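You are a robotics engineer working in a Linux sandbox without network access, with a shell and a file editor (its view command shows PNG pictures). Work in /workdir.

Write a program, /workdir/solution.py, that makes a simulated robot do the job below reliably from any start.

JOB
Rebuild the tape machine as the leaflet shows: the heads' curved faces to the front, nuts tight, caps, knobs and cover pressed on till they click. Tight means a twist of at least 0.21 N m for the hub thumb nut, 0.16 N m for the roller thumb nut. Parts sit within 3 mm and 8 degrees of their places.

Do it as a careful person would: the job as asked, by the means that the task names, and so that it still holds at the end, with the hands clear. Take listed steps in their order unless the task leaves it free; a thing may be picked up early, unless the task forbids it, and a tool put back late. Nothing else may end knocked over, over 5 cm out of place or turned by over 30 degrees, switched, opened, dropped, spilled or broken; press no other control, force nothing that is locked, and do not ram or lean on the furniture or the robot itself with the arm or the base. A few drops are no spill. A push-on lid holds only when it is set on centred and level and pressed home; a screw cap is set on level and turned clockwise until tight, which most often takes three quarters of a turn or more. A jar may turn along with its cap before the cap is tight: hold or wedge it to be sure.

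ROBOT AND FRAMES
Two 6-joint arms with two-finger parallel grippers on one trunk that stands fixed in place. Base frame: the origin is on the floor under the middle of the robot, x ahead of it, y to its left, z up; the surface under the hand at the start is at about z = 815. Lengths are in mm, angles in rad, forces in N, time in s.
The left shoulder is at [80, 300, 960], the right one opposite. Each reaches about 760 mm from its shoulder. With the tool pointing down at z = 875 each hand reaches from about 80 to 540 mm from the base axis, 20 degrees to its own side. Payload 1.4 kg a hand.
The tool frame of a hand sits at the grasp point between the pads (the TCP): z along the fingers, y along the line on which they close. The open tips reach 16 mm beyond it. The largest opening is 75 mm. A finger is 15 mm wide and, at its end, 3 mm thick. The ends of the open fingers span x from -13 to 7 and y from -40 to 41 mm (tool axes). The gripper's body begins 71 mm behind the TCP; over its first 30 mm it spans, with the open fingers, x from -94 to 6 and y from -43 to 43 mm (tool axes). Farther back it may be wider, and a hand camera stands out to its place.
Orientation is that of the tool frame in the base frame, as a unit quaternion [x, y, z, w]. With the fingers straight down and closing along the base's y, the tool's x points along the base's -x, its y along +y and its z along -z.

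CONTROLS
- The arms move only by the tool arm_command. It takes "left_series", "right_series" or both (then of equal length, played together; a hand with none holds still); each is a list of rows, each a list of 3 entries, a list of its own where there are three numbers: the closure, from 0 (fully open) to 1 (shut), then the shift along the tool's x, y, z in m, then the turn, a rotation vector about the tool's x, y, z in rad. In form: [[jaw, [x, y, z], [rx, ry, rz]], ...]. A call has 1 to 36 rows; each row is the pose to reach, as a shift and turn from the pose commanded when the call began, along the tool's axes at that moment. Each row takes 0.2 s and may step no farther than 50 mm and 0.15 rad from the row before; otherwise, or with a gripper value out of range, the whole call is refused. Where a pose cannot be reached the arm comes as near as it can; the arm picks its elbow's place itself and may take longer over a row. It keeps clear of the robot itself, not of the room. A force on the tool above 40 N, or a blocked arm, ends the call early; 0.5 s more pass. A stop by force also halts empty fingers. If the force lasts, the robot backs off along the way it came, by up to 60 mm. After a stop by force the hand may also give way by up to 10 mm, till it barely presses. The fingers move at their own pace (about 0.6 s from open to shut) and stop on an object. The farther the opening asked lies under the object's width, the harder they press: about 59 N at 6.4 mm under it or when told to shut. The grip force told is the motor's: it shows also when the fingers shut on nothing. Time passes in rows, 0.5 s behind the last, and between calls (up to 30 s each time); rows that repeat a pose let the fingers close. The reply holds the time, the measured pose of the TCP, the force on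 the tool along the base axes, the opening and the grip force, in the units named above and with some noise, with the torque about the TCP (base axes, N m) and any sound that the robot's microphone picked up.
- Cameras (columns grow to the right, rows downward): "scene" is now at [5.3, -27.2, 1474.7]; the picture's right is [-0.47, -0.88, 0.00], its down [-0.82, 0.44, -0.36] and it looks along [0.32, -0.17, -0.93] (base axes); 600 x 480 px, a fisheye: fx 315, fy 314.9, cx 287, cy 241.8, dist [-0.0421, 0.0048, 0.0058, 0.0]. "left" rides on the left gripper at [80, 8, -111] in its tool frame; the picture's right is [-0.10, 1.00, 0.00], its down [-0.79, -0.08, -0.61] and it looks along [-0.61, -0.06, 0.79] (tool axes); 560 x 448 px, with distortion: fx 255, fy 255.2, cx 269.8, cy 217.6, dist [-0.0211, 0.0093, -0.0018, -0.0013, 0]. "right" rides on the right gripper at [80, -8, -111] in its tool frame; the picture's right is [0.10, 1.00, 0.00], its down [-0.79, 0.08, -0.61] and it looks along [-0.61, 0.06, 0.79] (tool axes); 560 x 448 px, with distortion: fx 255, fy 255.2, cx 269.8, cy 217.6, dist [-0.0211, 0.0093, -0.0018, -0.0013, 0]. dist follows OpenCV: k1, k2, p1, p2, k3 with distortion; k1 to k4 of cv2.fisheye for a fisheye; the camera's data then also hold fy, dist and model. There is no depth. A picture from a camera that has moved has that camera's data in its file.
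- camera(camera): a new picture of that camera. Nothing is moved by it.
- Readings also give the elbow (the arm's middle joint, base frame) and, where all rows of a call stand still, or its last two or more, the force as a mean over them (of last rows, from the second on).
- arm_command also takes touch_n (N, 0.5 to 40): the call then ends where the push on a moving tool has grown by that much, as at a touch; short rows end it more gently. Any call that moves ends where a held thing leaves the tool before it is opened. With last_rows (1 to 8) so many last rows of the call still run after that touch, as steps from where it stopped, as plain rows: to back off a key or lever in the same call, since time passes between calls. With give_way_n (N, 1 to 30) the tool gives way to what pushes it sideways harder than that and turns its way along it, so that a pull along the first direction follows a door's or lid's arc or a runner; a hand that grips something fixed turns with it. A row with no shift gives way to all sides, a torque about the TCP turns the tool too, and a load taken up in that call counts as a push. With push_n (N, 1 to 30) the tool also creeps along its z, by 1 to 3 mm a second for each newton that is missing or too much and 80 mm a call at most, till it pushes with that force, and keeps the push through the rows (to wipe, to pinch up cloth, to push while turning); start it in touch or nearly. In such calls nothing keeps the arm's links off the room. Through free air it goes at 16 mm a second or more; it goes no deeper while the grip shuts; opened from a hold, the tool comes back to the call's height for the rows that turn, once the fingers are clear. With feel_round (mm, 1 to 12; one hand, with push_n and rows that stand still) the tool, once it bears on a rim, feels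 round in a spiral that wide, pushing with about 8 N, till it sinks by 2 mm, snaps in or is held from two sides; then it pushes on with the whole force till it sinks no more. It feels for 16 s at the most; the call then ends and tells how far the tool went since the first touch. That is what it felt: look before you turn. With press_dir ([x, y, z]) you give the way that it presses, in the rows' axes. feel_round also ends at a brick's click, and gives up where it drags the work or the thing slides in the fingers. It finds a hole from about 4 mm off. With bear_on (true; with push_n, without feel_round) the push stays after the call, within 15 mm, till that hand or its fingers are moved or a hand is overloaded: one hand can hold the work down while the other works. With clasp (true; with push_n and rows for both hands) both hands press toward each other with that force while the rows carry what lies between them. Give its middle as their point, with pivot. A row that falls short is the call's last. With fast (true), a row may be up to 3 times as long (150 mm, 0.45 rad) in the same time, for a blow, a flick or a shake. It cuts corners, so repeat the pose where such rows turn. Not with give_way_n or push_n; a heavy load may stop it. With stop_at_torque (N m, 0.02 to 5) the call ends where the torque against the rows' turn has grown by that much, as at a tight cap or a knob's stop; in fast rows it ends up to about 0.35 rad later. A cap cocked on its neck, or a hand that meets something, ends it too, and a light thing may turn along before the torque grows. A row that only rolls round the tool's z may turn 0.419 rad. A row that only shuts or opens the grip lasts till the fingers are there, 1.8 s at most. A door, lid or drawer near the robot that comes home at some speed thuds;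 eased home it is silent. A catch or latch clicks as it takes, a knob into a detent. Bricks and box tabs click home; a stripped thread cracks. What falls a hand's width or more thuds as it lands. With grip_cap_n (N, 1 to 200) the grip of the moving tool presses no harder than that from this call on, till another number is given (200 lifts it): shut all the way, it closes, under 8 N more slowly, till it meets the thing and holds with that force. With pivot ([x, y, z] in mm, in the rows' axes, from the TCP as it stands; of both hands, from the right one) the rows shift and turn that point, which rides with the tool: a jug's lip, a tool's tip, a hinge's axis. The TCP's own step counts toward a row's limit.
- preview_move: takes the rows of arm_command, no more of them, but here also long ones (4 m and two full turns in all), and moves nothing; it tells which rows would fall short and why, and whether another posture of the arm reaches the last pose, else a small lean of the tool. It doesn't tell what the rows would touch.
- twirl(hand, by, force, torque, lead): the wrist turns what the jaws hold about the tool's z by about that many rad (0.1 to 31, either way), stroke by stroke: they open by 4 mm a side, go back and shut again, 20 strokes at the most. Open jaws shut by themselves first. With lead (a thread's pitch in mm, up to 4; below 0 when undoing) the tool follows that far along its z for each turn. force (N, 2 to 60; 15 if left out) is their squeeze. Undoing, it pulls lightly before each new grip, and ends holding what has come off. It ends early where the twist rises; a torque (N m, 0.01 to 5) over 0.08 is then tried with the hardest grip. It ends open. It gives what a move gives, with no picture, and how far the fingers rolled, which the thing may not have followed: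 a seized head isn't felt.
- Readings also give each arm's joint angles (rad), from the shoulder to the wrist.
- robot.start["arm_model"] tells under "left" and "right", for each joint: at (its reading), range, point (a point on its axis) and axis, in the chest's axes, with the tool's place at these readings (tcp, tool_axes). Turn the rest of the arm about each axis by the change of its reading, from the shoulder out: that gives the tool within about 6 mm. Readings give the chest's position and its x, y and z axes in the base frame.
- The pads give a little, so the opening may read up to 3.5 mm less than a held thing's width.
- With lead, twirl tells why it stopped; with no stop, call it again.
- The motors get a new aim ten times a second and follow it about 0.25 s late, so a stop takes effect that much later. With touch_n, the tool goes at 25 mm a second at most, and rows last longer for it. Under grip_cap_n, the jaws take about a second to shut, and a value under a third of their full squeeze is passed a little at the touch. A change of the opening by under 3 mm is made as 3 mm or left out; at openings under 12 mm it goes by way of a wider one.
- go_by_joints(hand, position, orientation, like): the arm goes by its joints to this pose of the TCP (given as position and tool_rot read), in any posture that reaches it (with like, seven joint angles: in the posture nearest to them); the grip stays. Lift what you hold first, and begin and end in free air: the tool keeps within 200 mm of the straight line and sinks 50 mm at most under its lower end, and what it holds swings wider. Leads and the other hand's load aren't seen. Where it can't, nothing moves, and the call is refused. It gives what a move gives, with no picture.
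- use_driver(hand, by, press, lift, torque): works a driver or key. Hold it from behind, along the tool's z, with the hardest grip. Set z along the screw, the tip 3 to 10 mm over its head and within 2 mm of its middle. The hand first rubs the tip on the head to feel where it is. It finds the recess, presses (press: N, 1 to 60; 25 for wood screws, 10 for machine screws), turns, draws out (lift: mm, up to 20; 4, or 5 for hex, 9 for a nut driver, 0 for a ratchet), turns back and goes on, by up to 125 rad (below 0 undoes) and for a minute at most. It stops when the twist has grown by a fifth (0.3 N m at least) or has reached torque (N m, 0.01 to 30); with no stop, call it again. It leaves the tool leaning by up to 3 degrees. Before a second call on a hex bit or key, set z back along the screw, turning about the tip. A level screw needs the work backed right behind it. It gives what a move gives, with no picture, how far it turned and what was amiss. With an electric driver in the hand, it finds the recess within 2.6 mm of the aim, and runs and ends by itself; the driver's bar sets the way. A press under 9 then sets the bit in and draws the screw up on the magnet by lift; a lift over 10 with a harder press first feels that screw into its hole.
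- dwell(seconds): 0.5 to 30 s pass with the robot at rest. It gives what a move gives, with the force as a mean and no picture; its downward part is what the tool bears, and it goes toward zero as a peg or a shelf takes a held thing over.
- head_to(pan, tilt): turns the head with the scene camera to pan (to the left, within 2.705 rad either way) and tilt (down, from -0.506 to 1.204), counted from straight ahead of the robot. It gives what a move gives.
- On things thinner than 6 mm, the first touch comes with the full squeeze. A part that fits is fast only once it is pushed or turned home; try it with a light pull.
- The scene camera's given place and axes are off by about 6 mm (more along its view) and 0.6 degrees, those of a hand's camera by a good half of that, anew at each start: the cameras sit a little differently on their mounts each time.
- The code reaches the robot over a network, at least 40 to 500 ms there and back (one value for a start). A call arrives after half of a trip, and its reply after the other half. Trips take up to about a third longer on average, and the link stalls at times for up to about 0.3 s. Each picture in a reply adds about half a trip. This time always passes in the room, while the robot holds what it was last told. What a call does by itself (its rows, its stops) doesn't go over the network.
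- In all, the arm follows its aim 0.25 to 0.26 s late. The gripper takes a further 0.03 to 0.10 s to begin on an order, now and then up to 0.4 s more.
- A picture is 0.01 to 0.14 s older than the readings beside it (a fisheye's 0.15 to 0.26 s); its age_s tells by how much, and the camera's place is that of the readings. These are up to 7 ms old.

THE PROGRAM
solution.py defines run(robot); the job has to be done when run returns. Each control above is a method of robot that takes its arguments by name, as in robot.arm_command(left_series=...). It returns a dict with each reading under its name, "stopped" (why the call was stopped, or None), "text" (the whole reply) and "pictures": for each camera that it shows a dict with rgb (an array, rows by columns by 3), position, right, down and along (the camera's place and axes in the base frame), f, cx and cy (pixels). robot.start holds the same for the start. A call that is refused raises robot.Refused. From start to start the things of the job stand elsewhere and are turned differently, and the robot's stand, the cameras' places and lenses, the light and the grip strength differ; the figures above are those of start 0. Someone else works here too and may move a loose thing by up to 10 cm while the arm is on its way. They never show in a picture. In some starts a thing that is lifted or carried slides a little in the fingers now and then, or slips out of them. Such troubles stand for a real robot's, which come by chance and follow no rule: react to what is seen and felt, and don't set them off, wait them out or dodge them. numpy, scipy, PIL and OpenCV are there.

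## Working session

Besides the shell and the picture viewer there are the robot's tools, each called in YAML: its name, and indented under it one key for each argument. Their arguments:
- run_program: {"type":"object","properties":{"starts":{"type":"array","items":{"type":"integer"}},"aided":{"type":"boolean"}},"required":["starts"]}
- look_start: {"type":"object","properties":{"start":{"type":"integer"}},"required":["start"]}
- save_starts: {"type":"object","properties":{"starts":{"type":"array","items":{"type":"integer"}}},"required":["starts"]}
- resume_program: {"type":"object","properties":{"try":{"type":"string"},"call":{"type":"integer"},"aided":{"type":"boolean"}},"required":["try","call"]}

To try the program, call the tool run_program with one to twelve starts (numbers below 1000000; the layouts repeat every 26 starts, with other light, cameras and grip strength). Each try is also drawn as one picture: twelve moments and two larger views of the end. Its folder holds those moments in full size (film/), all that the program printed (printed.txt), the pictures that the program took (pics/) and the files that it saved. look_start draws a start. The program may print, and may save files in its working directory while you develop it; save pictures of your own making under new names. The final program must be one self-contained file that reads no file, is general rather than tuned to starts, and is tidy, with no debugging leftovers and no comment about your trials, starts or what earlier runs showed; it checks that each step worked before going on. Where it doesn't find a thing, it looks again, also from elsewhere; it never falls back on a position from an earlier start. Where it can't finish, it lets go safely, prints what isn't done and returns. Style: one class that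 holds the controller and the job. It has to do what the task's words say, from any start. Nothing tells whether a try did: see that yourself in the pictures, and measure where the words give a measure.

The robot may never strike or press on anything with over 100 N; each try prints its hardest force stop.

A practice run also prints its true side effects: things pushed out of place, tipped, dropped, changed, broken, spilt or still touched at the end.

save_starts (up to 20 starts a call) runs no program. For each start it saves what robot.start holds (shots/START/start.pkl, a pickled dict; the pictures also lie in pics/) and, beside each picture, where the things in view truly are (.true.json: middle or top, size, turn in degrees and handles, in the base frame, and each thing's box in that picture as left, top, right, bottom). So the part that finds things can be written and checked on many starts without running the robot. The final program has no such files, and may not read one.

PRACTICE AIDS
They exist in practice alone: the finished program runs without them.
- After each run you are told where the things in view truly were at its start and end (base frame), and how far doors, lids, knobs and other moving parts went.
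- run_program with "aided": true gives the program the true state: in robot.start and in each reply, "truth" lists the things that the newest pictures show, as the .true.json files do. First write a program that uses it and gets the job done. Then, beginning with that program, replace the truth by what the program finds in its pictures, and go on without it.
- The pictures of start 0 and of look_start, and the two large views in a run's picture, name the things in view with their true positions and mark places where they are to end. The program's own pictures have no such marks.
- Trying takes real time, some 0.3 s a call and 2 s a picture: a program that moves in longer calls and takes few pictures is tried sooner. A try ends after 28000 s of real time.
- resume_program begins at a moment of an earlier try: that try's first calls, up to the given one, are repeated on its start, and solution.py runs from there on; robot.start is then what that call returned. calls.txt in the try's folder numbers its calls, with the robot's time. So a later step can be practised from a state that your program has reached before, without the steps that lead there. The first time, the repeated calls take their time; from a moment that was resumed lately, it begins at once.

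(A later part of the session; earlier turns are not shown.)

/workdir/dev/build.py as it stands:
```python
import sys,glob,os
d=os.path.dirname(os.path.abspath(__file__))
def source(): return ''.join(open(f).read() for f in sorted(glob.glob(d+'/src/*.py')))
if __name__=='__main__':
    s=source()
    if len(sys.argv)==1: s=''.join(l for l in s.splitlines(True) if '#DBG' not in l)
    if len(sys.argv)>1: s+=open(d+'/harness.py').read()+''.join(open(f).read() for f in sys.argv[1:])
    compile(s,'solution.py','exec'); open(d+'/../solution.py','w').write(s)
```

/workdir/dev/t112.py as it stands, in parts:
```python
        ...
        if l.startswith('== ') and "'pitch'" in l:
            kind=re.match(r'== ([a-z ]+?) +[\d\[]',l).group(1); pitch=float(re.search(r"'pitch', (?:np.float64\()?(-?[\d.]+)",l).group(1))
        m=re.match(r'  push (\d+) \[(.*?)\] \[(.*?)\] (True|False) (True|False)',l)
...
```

```bash
cd /workdir/dev; cat src/70_act.py | sed 's/ *say(.*#DBG//' | grep -v '#DBG'
```

```text
    # ------------------------------------------------------------------------------------------------------ measuring

    def fit_standing(self, view, part, frame, spreads, kind=None):
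        """Fit a part that stands near a pose to a picture, with these doubts about its x, y, z and yaw."""
        kind = kind or part.kind
        edges = part_edges(kind, (inverse(frame) @ view.pose)[:3, 3])
        edges = edges[unblocked(carried(frame, edges[:, :3]), view.pose[:3, 3], self.solids(without=part), slack=6)]

        def frame_for(values):
            return pose(values[..., :3]) @ frame @ pose(axes=about(2, values[..., 3]))

        fit = fit_edges(view, lambda eye: edges, lambda values: swollen(frame_for(values), kind, values[..., 4]),
                        np.diag([*spreads[:3], spreads[3] if kind.box else 1e-3, SIZE_DOUBT]) ** 2,
                        reaches=(10, 7, 5, 3, 2, 2)[2 * (max(spreads) < 2.5):])
        fit.pose = frame_for(fit.values)
        fit.merit = merit(view, kind, fit)
        return fit

    def measure(self, view, part, spread):
        """Correct a standing part's place, and the hand's height, by a picture.  Returns whether that shows it."""
        spreads = (spread, spread, np.clip(view.doubt[2], 0.4, 3.0), 0.15)
        turns = np.arange(12 if part.kind.upright is part.kind and part.kind.box and spread > 3 else 1) * np.pi / 6
        fit = max((self.fit_standing(view, part, part.pose @ pose(axes=about(2, turn)), spreads) for turn in turns),
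                  key=lambda fit: fit.merit)
        if fit.share < 0.65 and fit.seen > 40:
            steps, rises = np.arange(-14, 15, 7), [0] if view.located else np.arange(-10, 11, 5)
            starts = pose(vectors(*np.meshgrid(steps, steps, rises)).reshape(-1, 3)) @ part.pose
            moved = max((self.fit_standing(view, part, start, (4, 4, spreads[2], 0.15)) for start in starts), key=lambda fit: fit.merit)
            fit = moved if moved.share > max(0.65, fit.share + 0.15) and moved.hits > fit.hits else fit

        if fit.share < 0.55 or fit.hits < 25:
            return False
        level = pose((part.pose - fit.pose)[2, 3] * UP)
        part.pose, view.arm.offset = level @ fit.pose, level @ view.arm.offset
        return True

    def sits_home(self, arm, part):
        """Look how a part stands on its post, and return whether that is as it should."""
        kind, seat = part.kind, part.seat
        yaws = np.arange(4) * np.pi / 2 if kind.name in HEAD_HUES else [0.0]
        starts = seat @ pose(np.outer(np.arange(0, entry_height(seat) + 3, 3), UP)[:, None], about(2, yaws)).reshape(-1, 4, 4)
        for attempt in range(3):
            view = self.look_at(part, arm) if attempt else self.look(arm)
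            fit, askew = (max((self.fit_standing(view, part, start, spreads) for start in starts), key=lambda fit: fit.merit)
                          for spreads in ((0.5, 0.5, 2, 0.03), (4, 4, 2, 0.12)))
            height = (fit.pose - seat)[2, 3]

            if fit.share > max(0.55, askew.share - 0.2) and fit.hits >= 25:
                part.pose = pose((*seat[:2, 3], fit.pose[2, 3]), fit.pose[:3, :3])
                highest = {"loose": 4.5, "click": 2.8 if kind.box else 3.5, "screw": 2.5}[kind.fit]
                return -8 < height < highest and abs(heading_of(fit.pose)) < 0.5
            if attempt and view.located and askew.share > 0.65 and askew.hits >= 25:
                part.pose = askew.pose
                return False
        self.forget(part)
        raise Trouble(f"the {kind.name} is not seen on its post")

    def measure_held(self, view, part):
        """Fit a held part's pose in the hand to a picture.  It sits as it was gripped, unless that fits clearly worse."""
        kind, frame = part.kind, view.tool @ part.in_hand
        ahead = unit(np.cross(view.tool[:3, 1], frame[:3, 2]))
        middle = pose(carried(view.tool, PAD[None])[0], np.c_[ahead, np.cross(frame[:3, 2], ahead), frame[:3, 2]])

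        def fitted(spreads, start=None, turn=0.0):
            def frame_for(values):
                return middle @ from_twist(values[..., :6]) @ inverse(middle) @ frame @ pose(axes=about(2, turn))

            fit = fit_edges(view, lambda eye: part_edges(kind, eye), lambda values: swollen(frame_for(values), kind, values[..., 6]),
                            np.diag([*spreads, 0.03 if kind.box else 1e-3, SIZE_DOUBT]) ** 2, start, 0 * view.hidden, (6, 4, 3, 2, 2))
            fit.pose, fit.turn = frame_for(fit.values), turn
            return fit

        fit = max((fitted((1.5, 1.0, 1.2, 0.008, 0.01), turn=turn) for turn in np.arange(4 if kind.name in HEAD_HUES else 1) * np.pi / 2),
                  key=lambda fit: merit(view, kind, fit) * (0.7 if fit.turn else 1))
        if fit.share < 0.85 or np.linalg.norm(fit.values[:3]) > 2.5:
            slid = max((fitted((4.0, 1.0, 6.0, 0.008, 0.01), (x, 0, z, 0, 0, 0, 0), fit.turn)
                        for x in (0, -5, 5, -10, 10) for z in (0, -6, -12)), key=lambda fit: fit.hits)
            if slid.hits > fit.hits + 0.05 * fit.seen or slid.hits > 0.95 * fit.hits and slid.values[2] < -3:
                fit = slid
        if fit.share < 0.7:
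            tilts = sorted(np.arange(-12, 13) * 0.09, key=abs)[:25 if kind is COVER else 9]
            tipped = max((fitted((3.0, 1.0, 4.0, 0.015, 0.3), (0, 0, z, 0, tilt, 0, 0), fit.turn) for z in (0, -6) for tilt in tilts),
                         key=lambda fit: fit.hits)
            if tipped.share > fit.share + 0.12:
                fit = tipped

        if fit.share > 0.5:
            part.in_hand = inverse(view.tool) @ fit.pose
        return fit.share

    # ------------------------------------------------------------------------------------------------ moving one part

    def approach(self, part, pick):
        """Bring the open hand over a part and look at it.  Returns whether the grip that was planned still suits it."""
        arm, kind, planned = pick.arm, part.kind, part.pose

        def shows(view):
            coloured = self.sought(part) and part in self.observe(view)
            return part in self.parts and (self.measure(view, part, 4.0) or coloured)

        def inspect():
            for _ in range(2):
                if part in self.parts and shows(self.look_at(part, arm)):
                    return True
            self.forget(part)
            return False

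        def unchanged():
            if kind is COVER and abs(heading_of(inverse(planned) @ part.pose)) > np.pi / 2:
                part.pose = part.pose @ pose(axes=about(2, np.pi))
            change = to_twist(inverse(planned) @ part.pose)
            return part.kind is kind and np.linalg.norm(change[:3]) < 18 and abs(change[5]) < 0.3

        self.use(arm)
        if pick.blind and not (inspect() and unchanged()):
            return False
        self.travel(arm, pose(pick.out + 5 * UP) @ part.pose @ pick.hold, pick.opening)
        if not shows(self.look(arm)) and not pick.blind:
            if not (inspect() and unchanged()):
                return False
            self.travel(arm, pose(pick.out + 5 * UP) @ part.pose @ pick.hold, pick.opening)
            self.look(arm)
        if not (part in self.parts and unchanged()):
            return False
        way = angles_for(arm, pose(np.outer((0, 0.3, 0.6, 1), pick.out)) @ part.pose @ pick.hold)
        pick.gap = self.clearance(arm, way, pick.opening, self.solids(without=part)).min()
        return pick.gap > -part.moves and joint_room(arm, way).min() > 0

    def pick_up(self, part, pick):
        """Grip a part that the hand stands over, and begin to lift it."""
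        arm, kind = pick.arm, part.kind
        room = min(pick.gap, (pick.opening - pick.width) / 2)
        self.settle(arm, pose(pick.out) @ part.pose @ pick.hold, np.clip(room - 3, 1.2, 3.0))
        self.shift(arm, part.pose @ pick.hold)
        self.measure(self.look(arm), part, 2.0)
        goal = part.pose @ pick.hold

        if 7 < self.distance_to(arm, goal) < 14:
            self.shift(arm, goal)
        if self.distance_to(arm, goal) > 7:
            self.move_straight(arm, pose(pick.out) @ self.relaxed(arm), 15)
            raise Trouble(f"the fingers did not come down round the {kind.name}")
        if self.distance_to(arm, goal) > 1.5:
            self.shift(arm, goal, wait=False)
        self.set_jaw(arm, 0)

        if not (-4.5 - 4 * abs(pick.shift) < arm.opening - pick.width < 2.5
                or not (pick.square and kind is kind.upright) and arm.opening > 10):
            self.set_jaw(arm, pick.opening, wait=False)
            self.move_straight(arm, pose(pick.out) @ self.aimed(arm), 15)
            self.forget(part)
            raise Trouble(f"what the fingers met is not as wide as the {kind.name}")
        part.in_hand, part.handled, arm.load, arm.width = inverse(self.tool(arm)) @ part.pose, True, part, pick.width
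        part.in_hand[1, 3] = inverse(pick.hold)[1, 3]
        way = angles_for(arm, pose(np.outer((0.3, 0.6, 1), pick.out)) @ goal)
        if part.seat is not None:
            self.move_straight(arm, raised(self.aimed(arm), entry_height(part.seat) + 14 - (part.pose - part.seat)[2, 3]), 15, wait=False)
        elif self.clearance(arm, way, arm.opening, self.solids(), self.load_points(arm)).min() > 1:
            self.move_straight(arm, pose(pick.out) @ self.aimed(arm), 15, wait=False)
        part.seat = None

    def let_go(self, arm, part, frame):
        """Take the strain off the arm, open the fingers and draw them away upward."""
        self.move_straight(arm, raised(self.relaxed(arm), -1.0), 15, wait=False)
        self.set_jaw(arm, arm.opening + 9, wait=False)
        part.in_hand, part.pose, arm.load = None, frame, None
        self.move_straight(arm, raised(self.aimed(arm), part.kind.height + 12), 15)

    def put_down(self, arm, frame):
        """Stand the held part on the table or the panel."""
        part = arm.load
        self.travel(arm, raised(frame @ inverse(part.in_hand), 16))
        self.measure_held(self.look(arm), part)
        frame = frame @ pose(axes=about(2, np.round(heading_of(inverse(frame) @ self.held_pose(arm)) / (np.pi / 2)) * np.pi / 2))
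        self.shift(arm, raised(frame, -5) @ inverse(part.in_hand), 6)
        self.let_go(arm, part, pose((*self.held_pose(arm)[:2, 3], frame[2, 3]), frame[:3, :3]))
        part.moves, part.sharpness = part.moves + 1, 0.5

    def check_hold(self, view):
        part = view.arm.load
        if view.arm.opening < 5 or self.measure_held(view, part) < 0.45:
            raise Trouble(f"the {part.kind.name} does not sit well in the fingers")

    def regrip(self, arm, quarters, pitches, point=None):
        """Stand the held part, tipped by some quarter turns about the fingers' closing line; swing the opened hand round it
        to the first of some pitches that there is room for, and grip it again: near its top, or at a given point of it.

        Where the hand can't lean far enough, the part drops the last few degrees.
        """
        part, kind, solids, opening = arm.load, arm.load.kind, self.solids(), min(arm.width + 18, FULL_OPENING)
        across = part.in_hand[1, :3]
        lying = resting(kind, about(1, quarters * QUARTER) @ about(2, np.arctan2(across[0], across[1])))
        point = carried(lying, np.reshape(point or max(kind.height - 10, min(kind.height - 3, 12)) * UP, (1, 3)))[0]
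        if kind.box:
            point[2] = max(point[2], carried(lying, part_hull(kind))[:, 2].max() - 18.5)

        def swing(tilt=0.0):
            first = lying @ inverse(part.in_hand)
            first = first @ pose(PAD, about(1, tilt * np.sign(pitch_of(first)))) @ pose(-PAD)
            rest = pose(point, tool_axes(0, np.linspace(pitch_of(first), pitch, 7)[1:])) @ pose(-PAD)
            return off_the_ground(np.concatenate([first[None], rest]), np.array([2.5, 7, 7, 7, 7, 6, 3.5]))

        spots = pose(self.free_spots(30, solids, self.tool(arm)[:3, 3], count=30)[:, None], about(2, HEADINGS[::2])).reshape(-1, 4, 4)
        tilts, outs = np.arange(1 if kind is COVER and quarters % 2 else 4) * 0.07, np.tile(20 * UP, (len(spots), 1))
        for pitch in pitches:
            costs = np.array([self.rate(arm, spots @ swing(tilt)[0], outs, opening, solids) + 25 * tilt for tilt in tilts])
            costs += self.rate(arm, spots @ swing()[-1], outs, opening, solids)
            if np.isfinite(costs).any():
                break
        else:
            raise Trouble(f"there is no room to turn the {kind.name}")
        tilt, spot = tilts[np.argmin(costs.min(1))], spots[np.argmin(costs.min(0))]

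        self.use(arm)
        self.travel(arm, raised(spot @ swing(tilt)[0], 16))
        self.measure_held(self.look(arm), part)
        self.shift(arm, raised(spot @ swing(tilt)[0], -5), 6)

        spot[:3, 3] += np.maximum((self.tool(arm) - spot @ swing(tilt)[0])[:3, 3], (-np.inf, -np.inf, -2))
        tools = spot @ swing(tilt)
        self.move_straight(arm, raised(self.relaxed(arm), -1.0), 15, wait=False)
        try:
            self.set_jaw(arm, opening)
            self.note_bias(arm)
            self.follow(arm, angles_for(arm, arm.bias @ tools[1:]), 16)
            self.settle(arm, tools[-1], 2.0)
        finally:
            self.set_jaw(arm, 0)
            part.in_hand = inverse(self.tool(arm)) @ spot @ lying
            part.in_hand[1, 3] = 0

        self.move_straight(arm, raised(self.aimed(arm), 45), 12)
        self.check_hold(self.look(arm))

    def stow(self, arm, **options):
        """Stand the held part in a waiting place; first grip it anew till the fingers come from above."""
        part = arm.load
        for _ in range(4):
            pitch = pitch_of(inverse(part.in_hand))
            if LEAST_PITCH < pitch < 0.75:
                break
            quarters = np.ceil((pitch - MOST_PITCH - 0.2) / QUARTER) if pitch > 0 else np.floor((pitch - LEAST_PITCH + 0.2) / QUARTER)
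            farthest = (MOST_PITCH + 0.1 * (part.kind is COVER), 0.0, LEAST_PITCH)[int(np.sign(quarters)) + 1]
            self.regrip(arm, quarters, farthest * np.array([1, 0.8, 0.6, 0.3]) + (quarters == 0) * np.sign(pitch) * np.array([0, 0.2, 0.4, 0.6]))
        frames, onward = self.waiting_places(part, pose(SEATS[part.kind.name][0]), **options)
        put = self.best_put(arm, inverse(part.in_hand), arm.width, frames, part.kind.height + 10, self.solids(), onward)
        if put.cost == np.inf:
            raise Trouble(f"the hand reaches no free place for the {part.kind.name}")
        self.use(arm)
        self.put_down(arm, put.frame)

    # ------------------------------------------------------------------------------------------------ fitting one part

    def carrying(self, arm, seat, spot, heights):
        """Joint angles that bring the held part's foot to heights over a spot of its seat."""
        return angles_for(arm, arm.bias @ pose(vectors(*spot, heights)) @ seat @ inverse(arm.load.in_hand))

    def peck(self, arm, seat, touches, spot, level, lift):
        """Lift the held part, set it down on a spot of a level, and add to the touches where its foot has come to rest.

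        Each joint comes from the same side every time, so that its friction leaves much the same lag, which is
        allowed for from then on.
        """
        path = self.carrying(arm, seat, spot, level + np.r_[lift, np.linspace(lift / 2, -PECK_DEPTH, 5)])
        path[0] -= 0.0015 * lift * np.where(path[-1] < path[0] - 0.002, -1, 1)
        clear = max(0, level + lift / 2 - (inverse(arm.bias) @ self.aimed(arm) @ arm.load.in_hand - seat)[2, 3])
        self.follow(arm, np.array([angles_for(arm, raised(self.aimed(arm), clear)), path[0]]), 25, path[1:])
        landed = (self.held_pose(arm) - seat)[:3, 3]
        arm.bias = pose((*np.clip(spot - landed[:2], -3.5, 3.5) / (1.2 + len(touches) ** 0.7), 0)) @ arm.bias
        touches.append(landed)


    def seek_hole(self, arm, seat, touches, middle, doubt, lift, tries):
        """Peck at the likeliest spots till the held part sinks in.  Each touch on top rules out the spot where it was."""
        offsets = SEARCH_SPOTS - middle
        for _ in range(tries):
            chances = (1 + np.einsum("xyi,ij,xyj->xy", offsets, np.linalg.inv(doubt), offsets) / 4) ** -3
            top = top_level(touches)
            for touch in touches:
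                near = np.exp(-(np.linalg.norm(SEARCH_SPOTS - touch[:2], axis=2) / 1.2) ** 4)
                chances *= 0.02 + near if touch[2] < top - SUNK_IN else 1 - 0.9 * near
            self.peck(arm, seat, touches, SEARCH_SPOTS.reshape(-1, 2)[np.argmax(gaussian_filter(chances, 3.5))], top, lift)
            if touches[-1][2] < top - SUNK_IN:
                return True
        return False

    def thread_on(self, arm, seat, attempt):
        """Feel for the post with the held part, and return whether it has gone on.

        The first touch is made beside the post's middle, to feel its height.  The camera judges distance worst: what
        the height was out by moves the guess along its line of sight, and the doubt is longest along that line.
        """
        part, entry, touches, error = arm.load, entry_height(seat), [], 0.0
        view = self.look(arm)
        if self.measure_held(view, part) < 0.45 or np.linalg.norm(to_twist(inverse(seat) @ self.held_pose(arm))[3:]) > 0.6:
            raise Trouble(f"the {part.kind.name} does not sit well in the fingers")
        sight = unit((view.tool @ part.in_hand - view.pose)[:3, 3])
        self.note_bias(arm)
        self.peck(arm, seat, touches, 6 * (np.array([1, 0]) if part.kind.box else (-1) ** attempt * unit(view.tool[:2, 1])), entry, 9)
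        if touches[0][2] > entry - 6.5:
            middle = sight[:2] * (0.25 + 0.49 * (entry - touches[0][2])) / max(np.hypot(*sight[:2]), 0.5)
            doubt = (0.8 ** 2 * np.eye(2) + 0.7 ** 2 * np.outer(sight[:2], sight[:2])) * (1 + attempt)
            if not self.seek_hole(arm, seat, touches, middle, doubt, 9, 11):
                return False
            error = top_level(touches) - entry

        elif np.hypot(*touches[0][:2]) > 3.5:
            return False
        correction = pose((*-touches[-1][:2] * (part.kind is not COVER), -error))
        part.in_hand = inverse(self.tool(arm)) @ correction @ self.held_pose(arm)
        return True

    def slide_down(self, arm, seat):
        """Take the held part down its post; where it catches on a shoulder, feel for the way over that.

        Returns the height that it has got to.
        """
        landed = (self.held_pose(arm) - seat)[:3, 3] * UP
        for _ in range(5):
            aim = max(landed[2] - 26, -8)
            self.follow(arm, self.carrying(arm, seat, landed[:2] / 2, np.array([aim])), 6)
            landed = (self.held_pose(arm) - seat)[:3, 3]

            if landed[2] > max(aim + 7, 3.3 if arm.load.kind is COVER else 11):
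                touches = [landed]
                found = self.seek_hole(arm, seat, touches, np.zeros(2), np.eye(2), 3, 6)
                landed = touches[-1]
                if not found:
                    break
            elif aim < -4:
                break
        return landed[2]

    def set_on_post(self, arm, seat):
        """Carry the held part to its seat and leave it there, as far down as it goes.  Caps and knobs are pressed on."""
        part, kind, entry = arm.load, arm.load.kind, entry_height(seat)
        frame = self.best_seating(arm, inverse(part.in_hand), arm.width, kind, seat, self.solids()).frame
        self.clicked = False
        for attempt in range(3):
            self.travel(arm, raised(frame @ inverse(part.in_hand), entry + 12))
            if self.thread_on(arm, frame, attempt) and (kind.fit == "screw" or self.slide_down(arm, frame) < entry - 5):
                break
            self.move_straight(arm, raised(self.relaxed(arm), entry + 22 - (self.held_pose(arm) - seat)[2, 3]), 15, wait=False)
        else:
            raise Trouble(f"the {kind.name} did not go onto its post")
        part.seat, frame = seat, raised(frame, (self.held_pose(arm) - seat)[2, 3])
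        if kind.fit == "click" and not kind.box:
            self.bear_down(arm, frame[:3, 3] + kind.height / 2 * UP, np.inf)
        self.let_go(arm, part, frame)

    def turning_arc(self, kind, seat):
        """The hand that can turn a nut farthest in one stroke, and its tool's poses along that stroke."""
        headings, solids, best = -np.arange(0, 4 * np.pi, ARC_STEP), self.solids(), (-np.inf, None, None)
        solids = [solid for solid in solids if np.hypot(*(solid[:2] - seat[:2, 3])) > 3 or solid[7] < seat[2, 3] + 1]
        for arm in self.arms.values():
            for pitch in PITCHES[3:]:
                tools = seat @ holds(kind, headings, pitch, STYLES[0])[0]
                angles = angles_for(arm, tools)
                free = (joint_room(arm, angles) > 0.12) & (joint_room(arm, angles_for(arm, raised(tools, 35))) > 0.03)
                if free.any():
                    free[free] = self.clearance(arm, angles[free], kind.grip + 12, solids) > 2
                ends = np.flatnonzero(np.diff(np.r_[False, free, False])).reshape(-1, 2)
                for first, last in ends:
                    score = min((last - first) * ARC_STEP, 2.7) * (1 - 0.3 * abs(pitch)) * (1 + 0.15 * (arm is self.working))
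                    spare = max(0, (last - first - 54) // 2)
                    if score > best[0]:
                        best = (score, arm, tools[first + spare:last - spare])
        if best[0] < 0.2:
            raise Trouble("no hand can turn the nut")
        return best[1:]

    def twist_felt(self, arm, seat):
        """The torque on the hand about an upright axis."""
        lever = self.deck[:3, :3] @ (self.tool(arm) - seat)[:3, 3] / 1000
        return (arm.moment + np.cross(lever, arm.force))[2]

    def tighten(self, part):
        """Turn a nut clockwise, stroke by stroke, and return whether it has come tight.

        The strokes are brisk while the nut stands high, then watchful, and once the twist rises they are cut into
        small steps till it is well over the mark.
        """
        kind, seat = part.kind, part.seat
        arm, arc = self.turning_arc(kind, seat)
        height, at, lead = (part.pose - seat)[2, 3], len(arc) // 2, ARC_STEP * kind.pitch / (2 * np.pi)

        self.use(arm)
        self.travel(arm, raised(arc[at], height + 18), kind.grip + 12)
        self.look(arm)
        self.settle(arm, raised(arc[at], height + 16), 1.5)
        self.shift(arm, raised(arc[at], height), wait=False)
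        arc = inverse(arm.offset) @ arc
        self.set_jaw(arm, 0)
        free, wary, firm, turned = [0.06], 0, 0, 0.0
        while firm < 8 and turned < 70 and abs(arm.opening - kind.grip + 1) < 4:
            brisk = not wary and height - len(arc) * lead > 1.2
            if at == len(arc) - 1:
                at = 0
                self.set_jaw(arm, kind.grip + 12, wait=False)
                self.follow(arm, angles_for(arm, raised(arc[::-1], height)), 56, wait=False, fast=True)
                self.set_jaw(arm, 0, wait=not brisk, fast=True)
            last = min(at + 2, len(arc) - 1) if wary else len(arc) - 1
            path = angles_for(arm, raised(arc[at + 1:last + 1], height - (3 if turned < 4 else 1)))
            if brisk:
                self.follow(arm, path, 56, fast=True)
            elif wary:
                self.follow(arm, path, 28)
            elif self.follow(arm, path, 28, may_stop=True, stop_at_torque=0.35):
                wary, last = 4, at + np.argmin(np.abs(wrap(heading_of(arc[at:]) - heading_of(true_tool(arm, arm.angles)))))
            twist = self.twist_felt(arm, seat) - np.median(free)
            if not wary:
                free.append(twist + np.median(free))
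            wary = 4 if twist > 0.17 else max(wary - 1, 0)
            firm = firm + (4 if twist > 0.42 else 1) if twist > 1.5 * kind.torque else 0
            turned, height, at = turned + (last - at) * ARC_STEP, max(0, height - (last - at) * lead), last
            part.pose = raised(seat, height)

        self.let_go(arm, part, part.pose)
        return self.sits_home(arm, part) and firm >= 8

    @staticmethod
    def bearing(arm, angles, point):
        """How far beyond these angles the joints must be told to go for the tool to bear down on a point with 1 N."""
        tools = true_tool(arm, angles + np.vstack([np.zeros(6), 1e-5 * np.eye(6)]))
        moves = carried(tools[1:] @ inverse(tools[0]), point[None])[:, 0] - point
        return -moves[:, 2] / 1e-5 / 1000 / JOINT_STIFFNESS

    def bear_down(self, arm, point, leeway):
        """Press down on a point, harder and harder, till it clicks or the tool has slid by the leeway; then ease off."""
        angles, start, last = arm_angles(arm, arm.aim), self.aimed(arm), 0
        push = self.bearing(arm, angles, point)
        for force in (13, 20, 26, 31, 36, 41, 46):
            stopped = self.follow(arm, angles + np.outer(np.linspace(last, force, 5)[1:], push), 10, may_stop=True)
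            last, slid = force, np.linalg.norm((self.tool(arm) - inverse(arm.bias) @ start)[:2, 3])

            if self.clicked or stopped or slid > leeway:
                break
        self.follow(arm, np.linspace(arm_angles(arm, arm.aim), arm.angles, 8)[1:], 25)

    def press_home(self, part):
        """Press on a part's top with the shut fingers, in a posture that gives little, and return whether it has clicked."""
        top, solids = part.pose[:3, 3] + part.kind.height * UP, self.solids(without=part)
        heading, pitch = (a.ravel() for a in np.meshgrid(HEADINGS, np.arange(-3, 8) / 10))
        corners = vectors(np.interp(pitch, (-0.1, 0.1), (-5, 5.5)), 0, FINGER_TIP)
        tools = pose(top, tool_axes(heading, pitch)) @ pose(-corners)
        options = []
        for arm in self.arms.values():
            costs = self.rate(arm, tools, np.tile(15 * UP, (len(tools), 1)), 0, solids) + 2 * (arm is not self.working)
            for i in np.argsort(costs)[:60]:
                angles = angles_for(arm, tools[i])
                strain = 38 * self.bearing(arm, angles, top)
                room = min(joint_room(arm, angles + strain) * 100, body_room(arm, angles + strain))
                options.append((costs[i] + 15 * np.abs(strain).max() + max(3 - room, 0), arm, tools[i]))
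        _, arm, tool = min(options, key=lambda option: option[0])
        self.use(arm)
        self.travel(arm, raised(tool, 12), 0)
        self.look(arm)
        self.settle(arm, raised(tool, 10), 1.5)
        self.shift(arm, tool, wait=False)
        self.bear_down(arm, top, (part.kind.box or [part.kind.radius])[0] - 3)
        self.move_straight(arm, raised(self.relaxed(arm), 30), 15)
        return self.sits_home(arm, part) and self.clicked
```

```bash
cd /workdir/dev; grep -n "TROUBLE 203" ../runs/044_start313/out.txt | cut -c1-700; n=$(grep -n "TROUBLE 203" ../runs/044_start313/out.txt | cut -d: -f1); sed -n "$((n-22)),$((n+8))p" ../runs/044_start313/out.txt | sed "s/np.float64//g;s/array//g;s/  */ /g" | cut -c1-200; awk '$0 ~ /(19[0-9]|20[0-6])\.[0-9]/' ../runs/044_start313/calls.txt | head -12 | cut -c1-160
```

```text
36:  TROUBLE 203.4 stopped in row 4 (right hand): the force on the tool passed its limit at 40 N (the readings are from after the stop); the commanded pose is now the measured one
 measure 45 True [0.1 0.2 0.3] [-0.5 0.1 -0.2] 122 150
 measure 47 True [0.1 0.1 0.1] [0. 0. 0.] 0 0
 settle [8.35 3.04 2.43]
 settle [-2.39 -2.6 -2.63]
 settle [-0.38 0.85 -3.57]
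 measure 51 False [1.5 2.2 1.7] [0. 0. 0.] 0 0
 down [ 0.21 -1.09 2.72]
 grip 0.0 56.0 [ 0.51 -0.1 -2.24]
 TROUBLE 147.3 what the fingers met is not as wide as the reel table
 measure 57 True [0.3 0.1 0.3] [ 1.2 -0.5 -0.1] 52 53
 examine 59 True reel table [0 0 1] [178. 93. -75.] -0.0 118 150 T[ 2. -1. 0.] 0
 examine 61 True reel table [0 0 1] [178. 93. -75.] -0.0 110 155 T[ 2. -1. 0.] 0
 examine 63 True reel table [0 0 1] [178. 93. -75.] -0.0 113 158 T[ 2. -1. 0.] 0
== aside reel table 168.9 64 [178. 93.] ('right', (13.2), (15.0), ([ -60., -400., -75.]))
 measure 66 True [0.2 0.3 0.3] [ 3.1 2.2 -0.1] 114 155
 measure 68 True [0.1 0.2 0.1] [0. 0. 0.] 0 0
 settle [ 3.06 0.33 -6.14]
 settle [-0.46 -1.3 -2.27]
 settle [3.66 2.32 6.74]
 settle [1.19 0.03 3.35]
 measure 73 False [1.3 1.8 1.5] [0. 0. 0.] 0 0
 down [-2.69 -0.42 -3.35]
 TROUBLE 203.4 stopped in row 4 (right hand): the force on the tool passed its limit at 40 N (the readings are from after the stop); the commanded pose is now the measured one
== aside hub thumb nut 204.9 77 [ 141. -208.] ('right', (7.1), (7.9), ([-120., 320., -75.]))
 measure 78 False [1.4 1.9 1.7] [ 1.1 0.9 -1.1] 63 72
 measure 81 True [0.2 0.1 0.1] [0. 0. 0.] 0 0
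 settle [-1.81 -2.87 -7.79]
 settle [0.98 0.42 0.97]
 measure 84 True [0.5 0.3 0.2] [0. 0. 0.] 0 0
 down [-0.63 1.3 -3.88]
 grip 30.4 32.8 [-1.48 0.79 -0.95]
67 190.3 s arm_command
68 190.3 s camera
69 194.0 s arm_command
70 197.1 s arm_command
71 200.4 s arm_command
72 201.6 s arm_command
73 201.6 s camera
74 203.4 s arm_command
75 204.1 s arm_command
76 204.9 s arm_command
485 1193.0 s arm_command
486 1193.0 s camera
```

```bash
cd /workdir/dev; cat src/75_rake.py | grep -v '#DBG'
```

```text
    # ------------------------------------------------------------------------------------------------- awkward parts
    # Some parts stand where no hand can grip them: far behind the deck, or in the gap before it.  They are pushed into
    # the open with the head cover, held by one end, before anything is fitted.

    def awkwardness(self, kind, places):
        """How far places on the table are from the open ground beside the deck, where a hand has room and reach.

        Behind the deck, a part gains nothing by going along it till it stands far enough out to pass the tabs.
        """
        x, y = places[:, 0], np.abs(places[:, 1])
        too_close = (x > DECK_HALF[0]) * np.maximum(146 + kind.radius - x, 0)
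        penned = (too_close > 4) & (y < 145)
        return (np.maximum(DECK_HALF[1] + 75 - y * ~penned, 0) + 2 * np.maximum(self.reaches(places).min(0) - 630, 0)
                + np.maximum(220 - carried(self.deck, places)[:, 0], 0) + 6 * too_close * np.clip((DECK_HALF[1] + 20 - y) / 15, 0, 1))

    def by_shelf(self, part):
        return bool(distances(part.pose[None, :3, 3] * (1, 1, 0), [self.shelf])[0] < 15)

    def rake_holds(self, narrow):
        """Each hand with each hold that it could have on the rake, and what a push is worth after getting that hold."""
        options = [(arm, inverse(arm.load.in_hand), 1.0) for arm in self.arms.values() if arm.load]
        holds_ = [rake_hold(pitch) for pitch in RAKE_PITCHES] + [rake_hold(-1.25, (0, 44, 27))] * narrow
        return options + [(arm, hold, 0.7 if arm.load else 0.6 if hold is holds_[0] else 0.45) for arm in self.arms.values() for hold in holds_]

    def best_push(self, part):
        """The straight push with the head cover that helps a part most, or None.

        Close by the robot's shelf there is little room: the cover is held by its corner, and may brush along the shelf.
        """
        kind, cover, best = part.kind, self.loose_parts(COVER)[0], Record(score=0.0, arm=None)
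        solids = [solid for solid in self.solids(without=part) if solid not in part_solids(cover.kind, cover.pose)]
        narrow, (x, y) = self.by_shelf(part), part.pose[:2, 3]
        if x > DECK_HALF[0] and abs(y) < DECK_HALF[1]:
            part.pose = pose((max(DECK_HALF[0] + (kind.box or [kind.radius])[0] + 0.5 - x, 0), 0, 0)) @ part.pose
        solids[solids.index(self.shelf)] = np.subtract(self.shelf, (0, 0, 0, 4 * narrow, 0, 0, 0, 0))
        stances, costs = rake_stances(kind)
        if narrow:
            stances, costs = map(np.concatenate, zip((stances, costs), rake_stances(kind, np.zeros(1), np.arange(-19, 20), -2.5)))
        lengths = np.arange(0, 301, 15.0)
        for turn in about(2, HEADINGS):
            way = turn[:, 0]
            places = part.pose[:3, 3] + np.outer(lengths, way)
            gaps = distances(places + 2 * UP, [solid for solid in solids if solid[7] > TABLE], 60) - (kind.box or [kind.radius])[0]
            free = (gaps > min(gaps[0], 6) - 1.5) & self.on_table(places, 25)
            gains = self.awkwardness(kind, places[:1]) - self.awkwardness(kind, places) - 0.2 * lengths
            gains = gains[:np.argmin(np.r_[True, free[1:], False])]
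            moves = [(0, height * UP) for height in (0, 30, 60 + 20 * narrow)]
            moves += [(i, way * (lengths[i] + RAKE_LEAD)) for i in range(1, len(gains))]
            for arm, hold, worth in self.rake_holds(narrow):
                load = carried(inverse(hold), part_hull(COVER))
                starts = pose(places[0] - way * (kind.radius + RAKE_LEAD), turn) @ stances @ hold
                alive, least = np.flatnonzero(worth * gains.max() / (1 + 0.12 * costs) > best.score), np.full(len(starts), 7.0)
                for i, move in moves:
                    angles = angles_for(arm, pose(move) @ starts[alive])
                    angles, alive = (a[joint_room(arm, angles) > 0.02] for a in (angles, alive))
                    if len(alive):
                        near = solids + part_solids(kind, part.pose) * (i == 0)
                        least[alive] = np.minimum(least[alive], self.clearance(arm, angles, RAKE_WIDTH, near, load, 7))
                        alive = alive[least[alive] > 1 - 3 * narrow]
                    if not len(alive):
                        break
                    scores = worth * (gains[i] - 8) / (1 + 0.12 * costs[alive] + 0.03 * (7 - least[alive]) ** 2)
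                    if scores.max() > best.score:
                        j = alive[np.argmax(scores)]
                        best = Record(score=scores.max(), arm=arm, hold=hold, ready=worth == 1, way=way, length=min(lengths[i], 135),
                                      frame=starts[j] @ inverse(hold), gap=least[j], narrow=narrow, rise=80 if narrow else 30)
        return best if best.arm else None

    def rake_costs(self, arm, frames, solids, pitch=RAKE_PITCHES[0]):
        """What it costs a hand to take the cover, lying at each of some poses, by the one end and by the other."""
        tools = (frames[:, None] @ pose(axes=about(2, [0, np.pi])) @ rake_hold(pitch)).reshape(-1, 4, 4)
        return self.rate(arm, tools, np.tile(35 * UP, (len(tools), 1)), RAKE_WIDTH + 14, solids).reshape(-1, 2)

    def take_rake(self, arm):
        """Make one move toward having the head cover in a hand, held by its end."""
        cover = self.loose_parts(COVER)[0]
        if cover.in_hand is not None:
            self.stow(self.holder(), raker=arm)
            return
        if cover.kind is not COVER or self.in_doubt(cover):
            self.advance(cover, pose(SEATS[COVER.name][0]))
            return
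        costs = self.rake_costs(arm, cover.pose[None], self.solids(without=cover))[0]
        if costs.min() > 9 + 4 * cover.moves:
            self.set_aside(cover, raker=arm)
            return
        cover.pose = cover.pose @ pose(axes=about(2, np.pi * np.argmin(costs)))
        pick = Record(arm=arm, hold=rake_hold(RAKE_PITCHES[0]), out=35 * UP, width=RAKE_WIDTH, opening=RAKE_WIDTH + 14,
                      blind=False, shift=0, square=True)
        if self.approach(cover, pick):
            self.pick_up(cover, pick)

    def sidestep(self, arm, start, misses):
        """After the rake has come down on top of something, it is let down a little aside, where there is most room."""
        starts = pose(3 * NEIGHBOURS[1:]) @ start
        angles = angles_for(arm, starts)
        gaps = self.clearance(arm, angles, RAKE_WIDTH, self.solids(), self.load_points(arm)) - 100 * (joint_room(arm, angles) < 0.005)
        return starts[np.argsort(-gaps)[(misses - 1) % 5]] if misses else start

    def lower_rake(self, arm, start, push):
        """Let the rake down, and return the tool's pose there, or None where it meets something on the way.

        In the narrows it is first laid lightly against the shelf, which then guides it past the deck.
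        """
        if push.narrow:
            ahead = self.deck[0, :3]
            gap = distances(carried(start @ arm.load.in_hand, part_hull(COVER)), [self.shelf]).min()
            self.settle(arm, pose((8 - gap) * ahead + push.rise * UP) @ start, 1.5)
            self.shift(arm, pose((-5 - gap) * ahead + push.rise * UP) @ start, 6)
            start = pose(ahead * ((self.tool(arm) - start)[:3, 3] @ ahead)) @ start
        else:
            self.settle(arm, raised(start, push.rise), 1.5)
        for height in np.linspace(push.rise, 0, 1 + push.rise // 26)[1:]:
            self.shift(arm, raised(start, height), 10)
            if self.distance_to(arm, raised(start, height)) > 12:
                return None
        if self.distance_to(arm, start) > 4:
            self.shift(arm, start, 10)
        return start if self.distance_to(arm, start) < 7 else None

    def push_part(self, part, push):
        """Let the rake down behind a part, push that along the table, and look where it has got to."""
        arm, cover, planned, off_shelf = push.arm, push.arm.load, part.pose, pose(10 * push.narrow * self.deck[0, :3])
        self.use(arm)
        self.travel(arm, off_shelf @ raised(push.frame @ push.hold, push.rise + 5))
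        view = self.look(arm)
        self.check_hold(view)
        self.observe(view)
        start = pose((part.pose - planned)[:3, 3]) @ push.frame @ inverse(cover.in_hand)
        if part not in self.parts or np.linalg.norm((start - push.frame @ push.hold)[:3, 3]) > 4 + push.gap + 3 * push.narrow:
            return
        start = self.lower_rake(arm, self.sidestep(arm, start, part.misses), push)
        lowered = start is not None
        part.misses = 0 if lowered else part.misses + 1
        for length in np.linspace(0, push.length + RAKE_LEAD, 2 + int(push.length / 40)) if lowered else ():
            self.shift(arm, pose(push.way * length) @ start, 10)
            part.pose = pose(push.way * max((self.tool(arm) - start)[:3, 3] @ push.way - RAKE_LEAD, 0)) @ planned
            if self.distance_to(arm, pose(push.way * length) @ start) > 14:
                break
        self.move_straight(arm, pose(12 * UP - 5 * lowered * push.way) @ self.relaxed(arm), 10, wait=False)
        if push.narrow:
            self.move_straight(arm, raised(self.aimed(arm), push.rise * lowered + 1), 15, wait=False)
            self.move_straight(arm, off_shelf @ self.aimed(arm), 10, wait=False)
        part.sharpness = 0.0
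        view = self.look_at(part, arm)
        self.measure_held(view, cover)
        self.observe(view)
        if not lowered:
            raise Trouble(f"the head cover did not come down behind the {part.kind.name}")
        if np.linalg.norm((part.pose - planned)[:3, 3]) > 25:
            part.failures = 0

    def set_aside(self, part, **options):
        """Move a part to a waiting place."""
        picks = self.picks(part.kind, part.pose, self.solids(without=part))
        plan = self.relay_move(part, picks, pose(SEATS[part.kind.name][0]), **options)
        if plan.pick is None:
            self.mistrust(part)
            raise Trouble(f"no hand can take hold of the {part.kind.name}")
        if self.approach(part, plan.pick):
            self.pick_up(part, plan.pick)
            self.put_down(plan.pick.arm, plan.frame)

    def neighbours(self, part, reach):
        """The other loose parts within some reach of a part, the nearest first."""
        def gap(other):
            return np.linalg.norm((other.pose - part.pose)[:3, 3])

        return sorted((other for other in self.parts if other is not part and other.in_hand is None and other.seat is None
                       and gap(other) < reach), key=gap)

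    def make_room(self, part):
        """Set aside the nearest of a part's neighbours that is easily gripped.  Returns whether there is one."""
        for other in self.neighbours(part, 135):
            if self.picks(other.kind, other.pose, self.solids(without=other), 14):
                if self.holder():
                    self.stow(self.holder(), panel=False)
                self.set_aside(other, panel=False, keep_free=[cylinder(*part.pose[:2, 3], 170, TABLE, TABLE + 10)])
                return True
        return False

    def bring_out(self, part):
        """Make one move toward having an awkward part in the open."""
        holder = self.holder()
        if self.in_doubt(part):
            self.examine(part)
            return
        if part.sharpness < 0.6:
            view = self.look_at(part)
            if part in self.observe(view) and view.located:
                self.measure(view, part, 4.0)
            part.sharpness = max(part.sharpness, 0.6)
            return
        if not holder and part.failures < 2 and self.picks(part.kind, part.pose, self.solids(without=part), 14):
            self.set_aside(part, panel=False)
            return
        if not holder and not part.failures and self.by_shelf(part) and self.make_room(part):
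            return
        if self.wanted(COVER) and not self.loose_parts(COVER):
            self.take_stock(COVER)
        push = part.kind.upright is not COVER and self.loose_parts(COVER) and self.best_push(part)
        if push and push.ready:
            self.push_part(part, push)
        elif push and push.arm is holder:
            self.regrip(holder, -1, [pitch_of(push.hold) + QUARTER], list(carried(push.hold, PAD[None])[0]))
        elif push:
            self.take_rake(push.arm)
        else:
            part.failures += 1
            for other in self.neighbours(part, 80):
                self.mistrust(other)
            if part.failures > 1:
                self.make_room(part)

    def clear_awkward_parts(self):
        """Bring every part that no hand could take well at its turn into the open."""
        for _ in range(60):
            parts = [part for kind in KINDS.values() for part in self.loose_parts(kind)[:self.wanted(kind)]
                     if not part.handy and part.in_hand is None and part.seat is None and part.failures < 7]
            for part in parts:
                part.handy = bool(self.picks(part.kind, part.pose, self.solids_at_turn(part), HANDY_COST))
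            part = min((part for part in parts if not part.handy), key=lambda part: part.failures, default=None)
            try:
                if part:
                    self.bring_out(part)
                elif any(len(self.loose_parts(kind)) < self.wanted(kind) for kind in KINDS.values()):
                    self.take_stock(*KINDS.values())
                else:
                    break
            except MISHAPS as trouble:
                if not part:
                    break
                part.failures += 1
                self.recover(trouble, keep=COVER)
        self.recover(None, panel=False)
```

```bash
cd /workdir/dev; export OMP_NUM_THREADS=1; python3 build.py; cp ../solution.py final_045.py; rm -rf src_045; cp -r src src_045; wc -l ../solution.py; awk '{ if (length>m) m=length } END {print m}' ../solution.py; grep -n "say(\|DBG\|open(\|truth" ../solution.py | head; python3 - <<'E'
import ast,re,collections
s=open('/workdir/solution.py').read(); t=ast.parse(s)
names=collections.Counter(re.findall(r'[A-Za-z_][A-Za-z_0-9]*',s))
defs=[n.name for n in ast.walk(t) if isinstance(n,(ast.FunctionDef,ast.ClassDef))]+[x.id for n in t.body if isinstance(n,ast.Assign) for tg in n.targets for x in ast.walk(tg) if isinstance(x,ast.Name)]
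print('unused',[d for d in defs if names[d]<2]); print('classes',[n.name for n in ast.walk(t) if isinstance(n,ast.ClassDef)])
E
grep -n -B1 -A1 '^$' ../solution.py | awk 'BEGIN{n=0} /^[0-9]+-        /{p=1} {next} END{}'
```

```text
2639 ../solution.py
150
unused []
classes ['Record', 'Trouble', 'TapeMachineJob']
```

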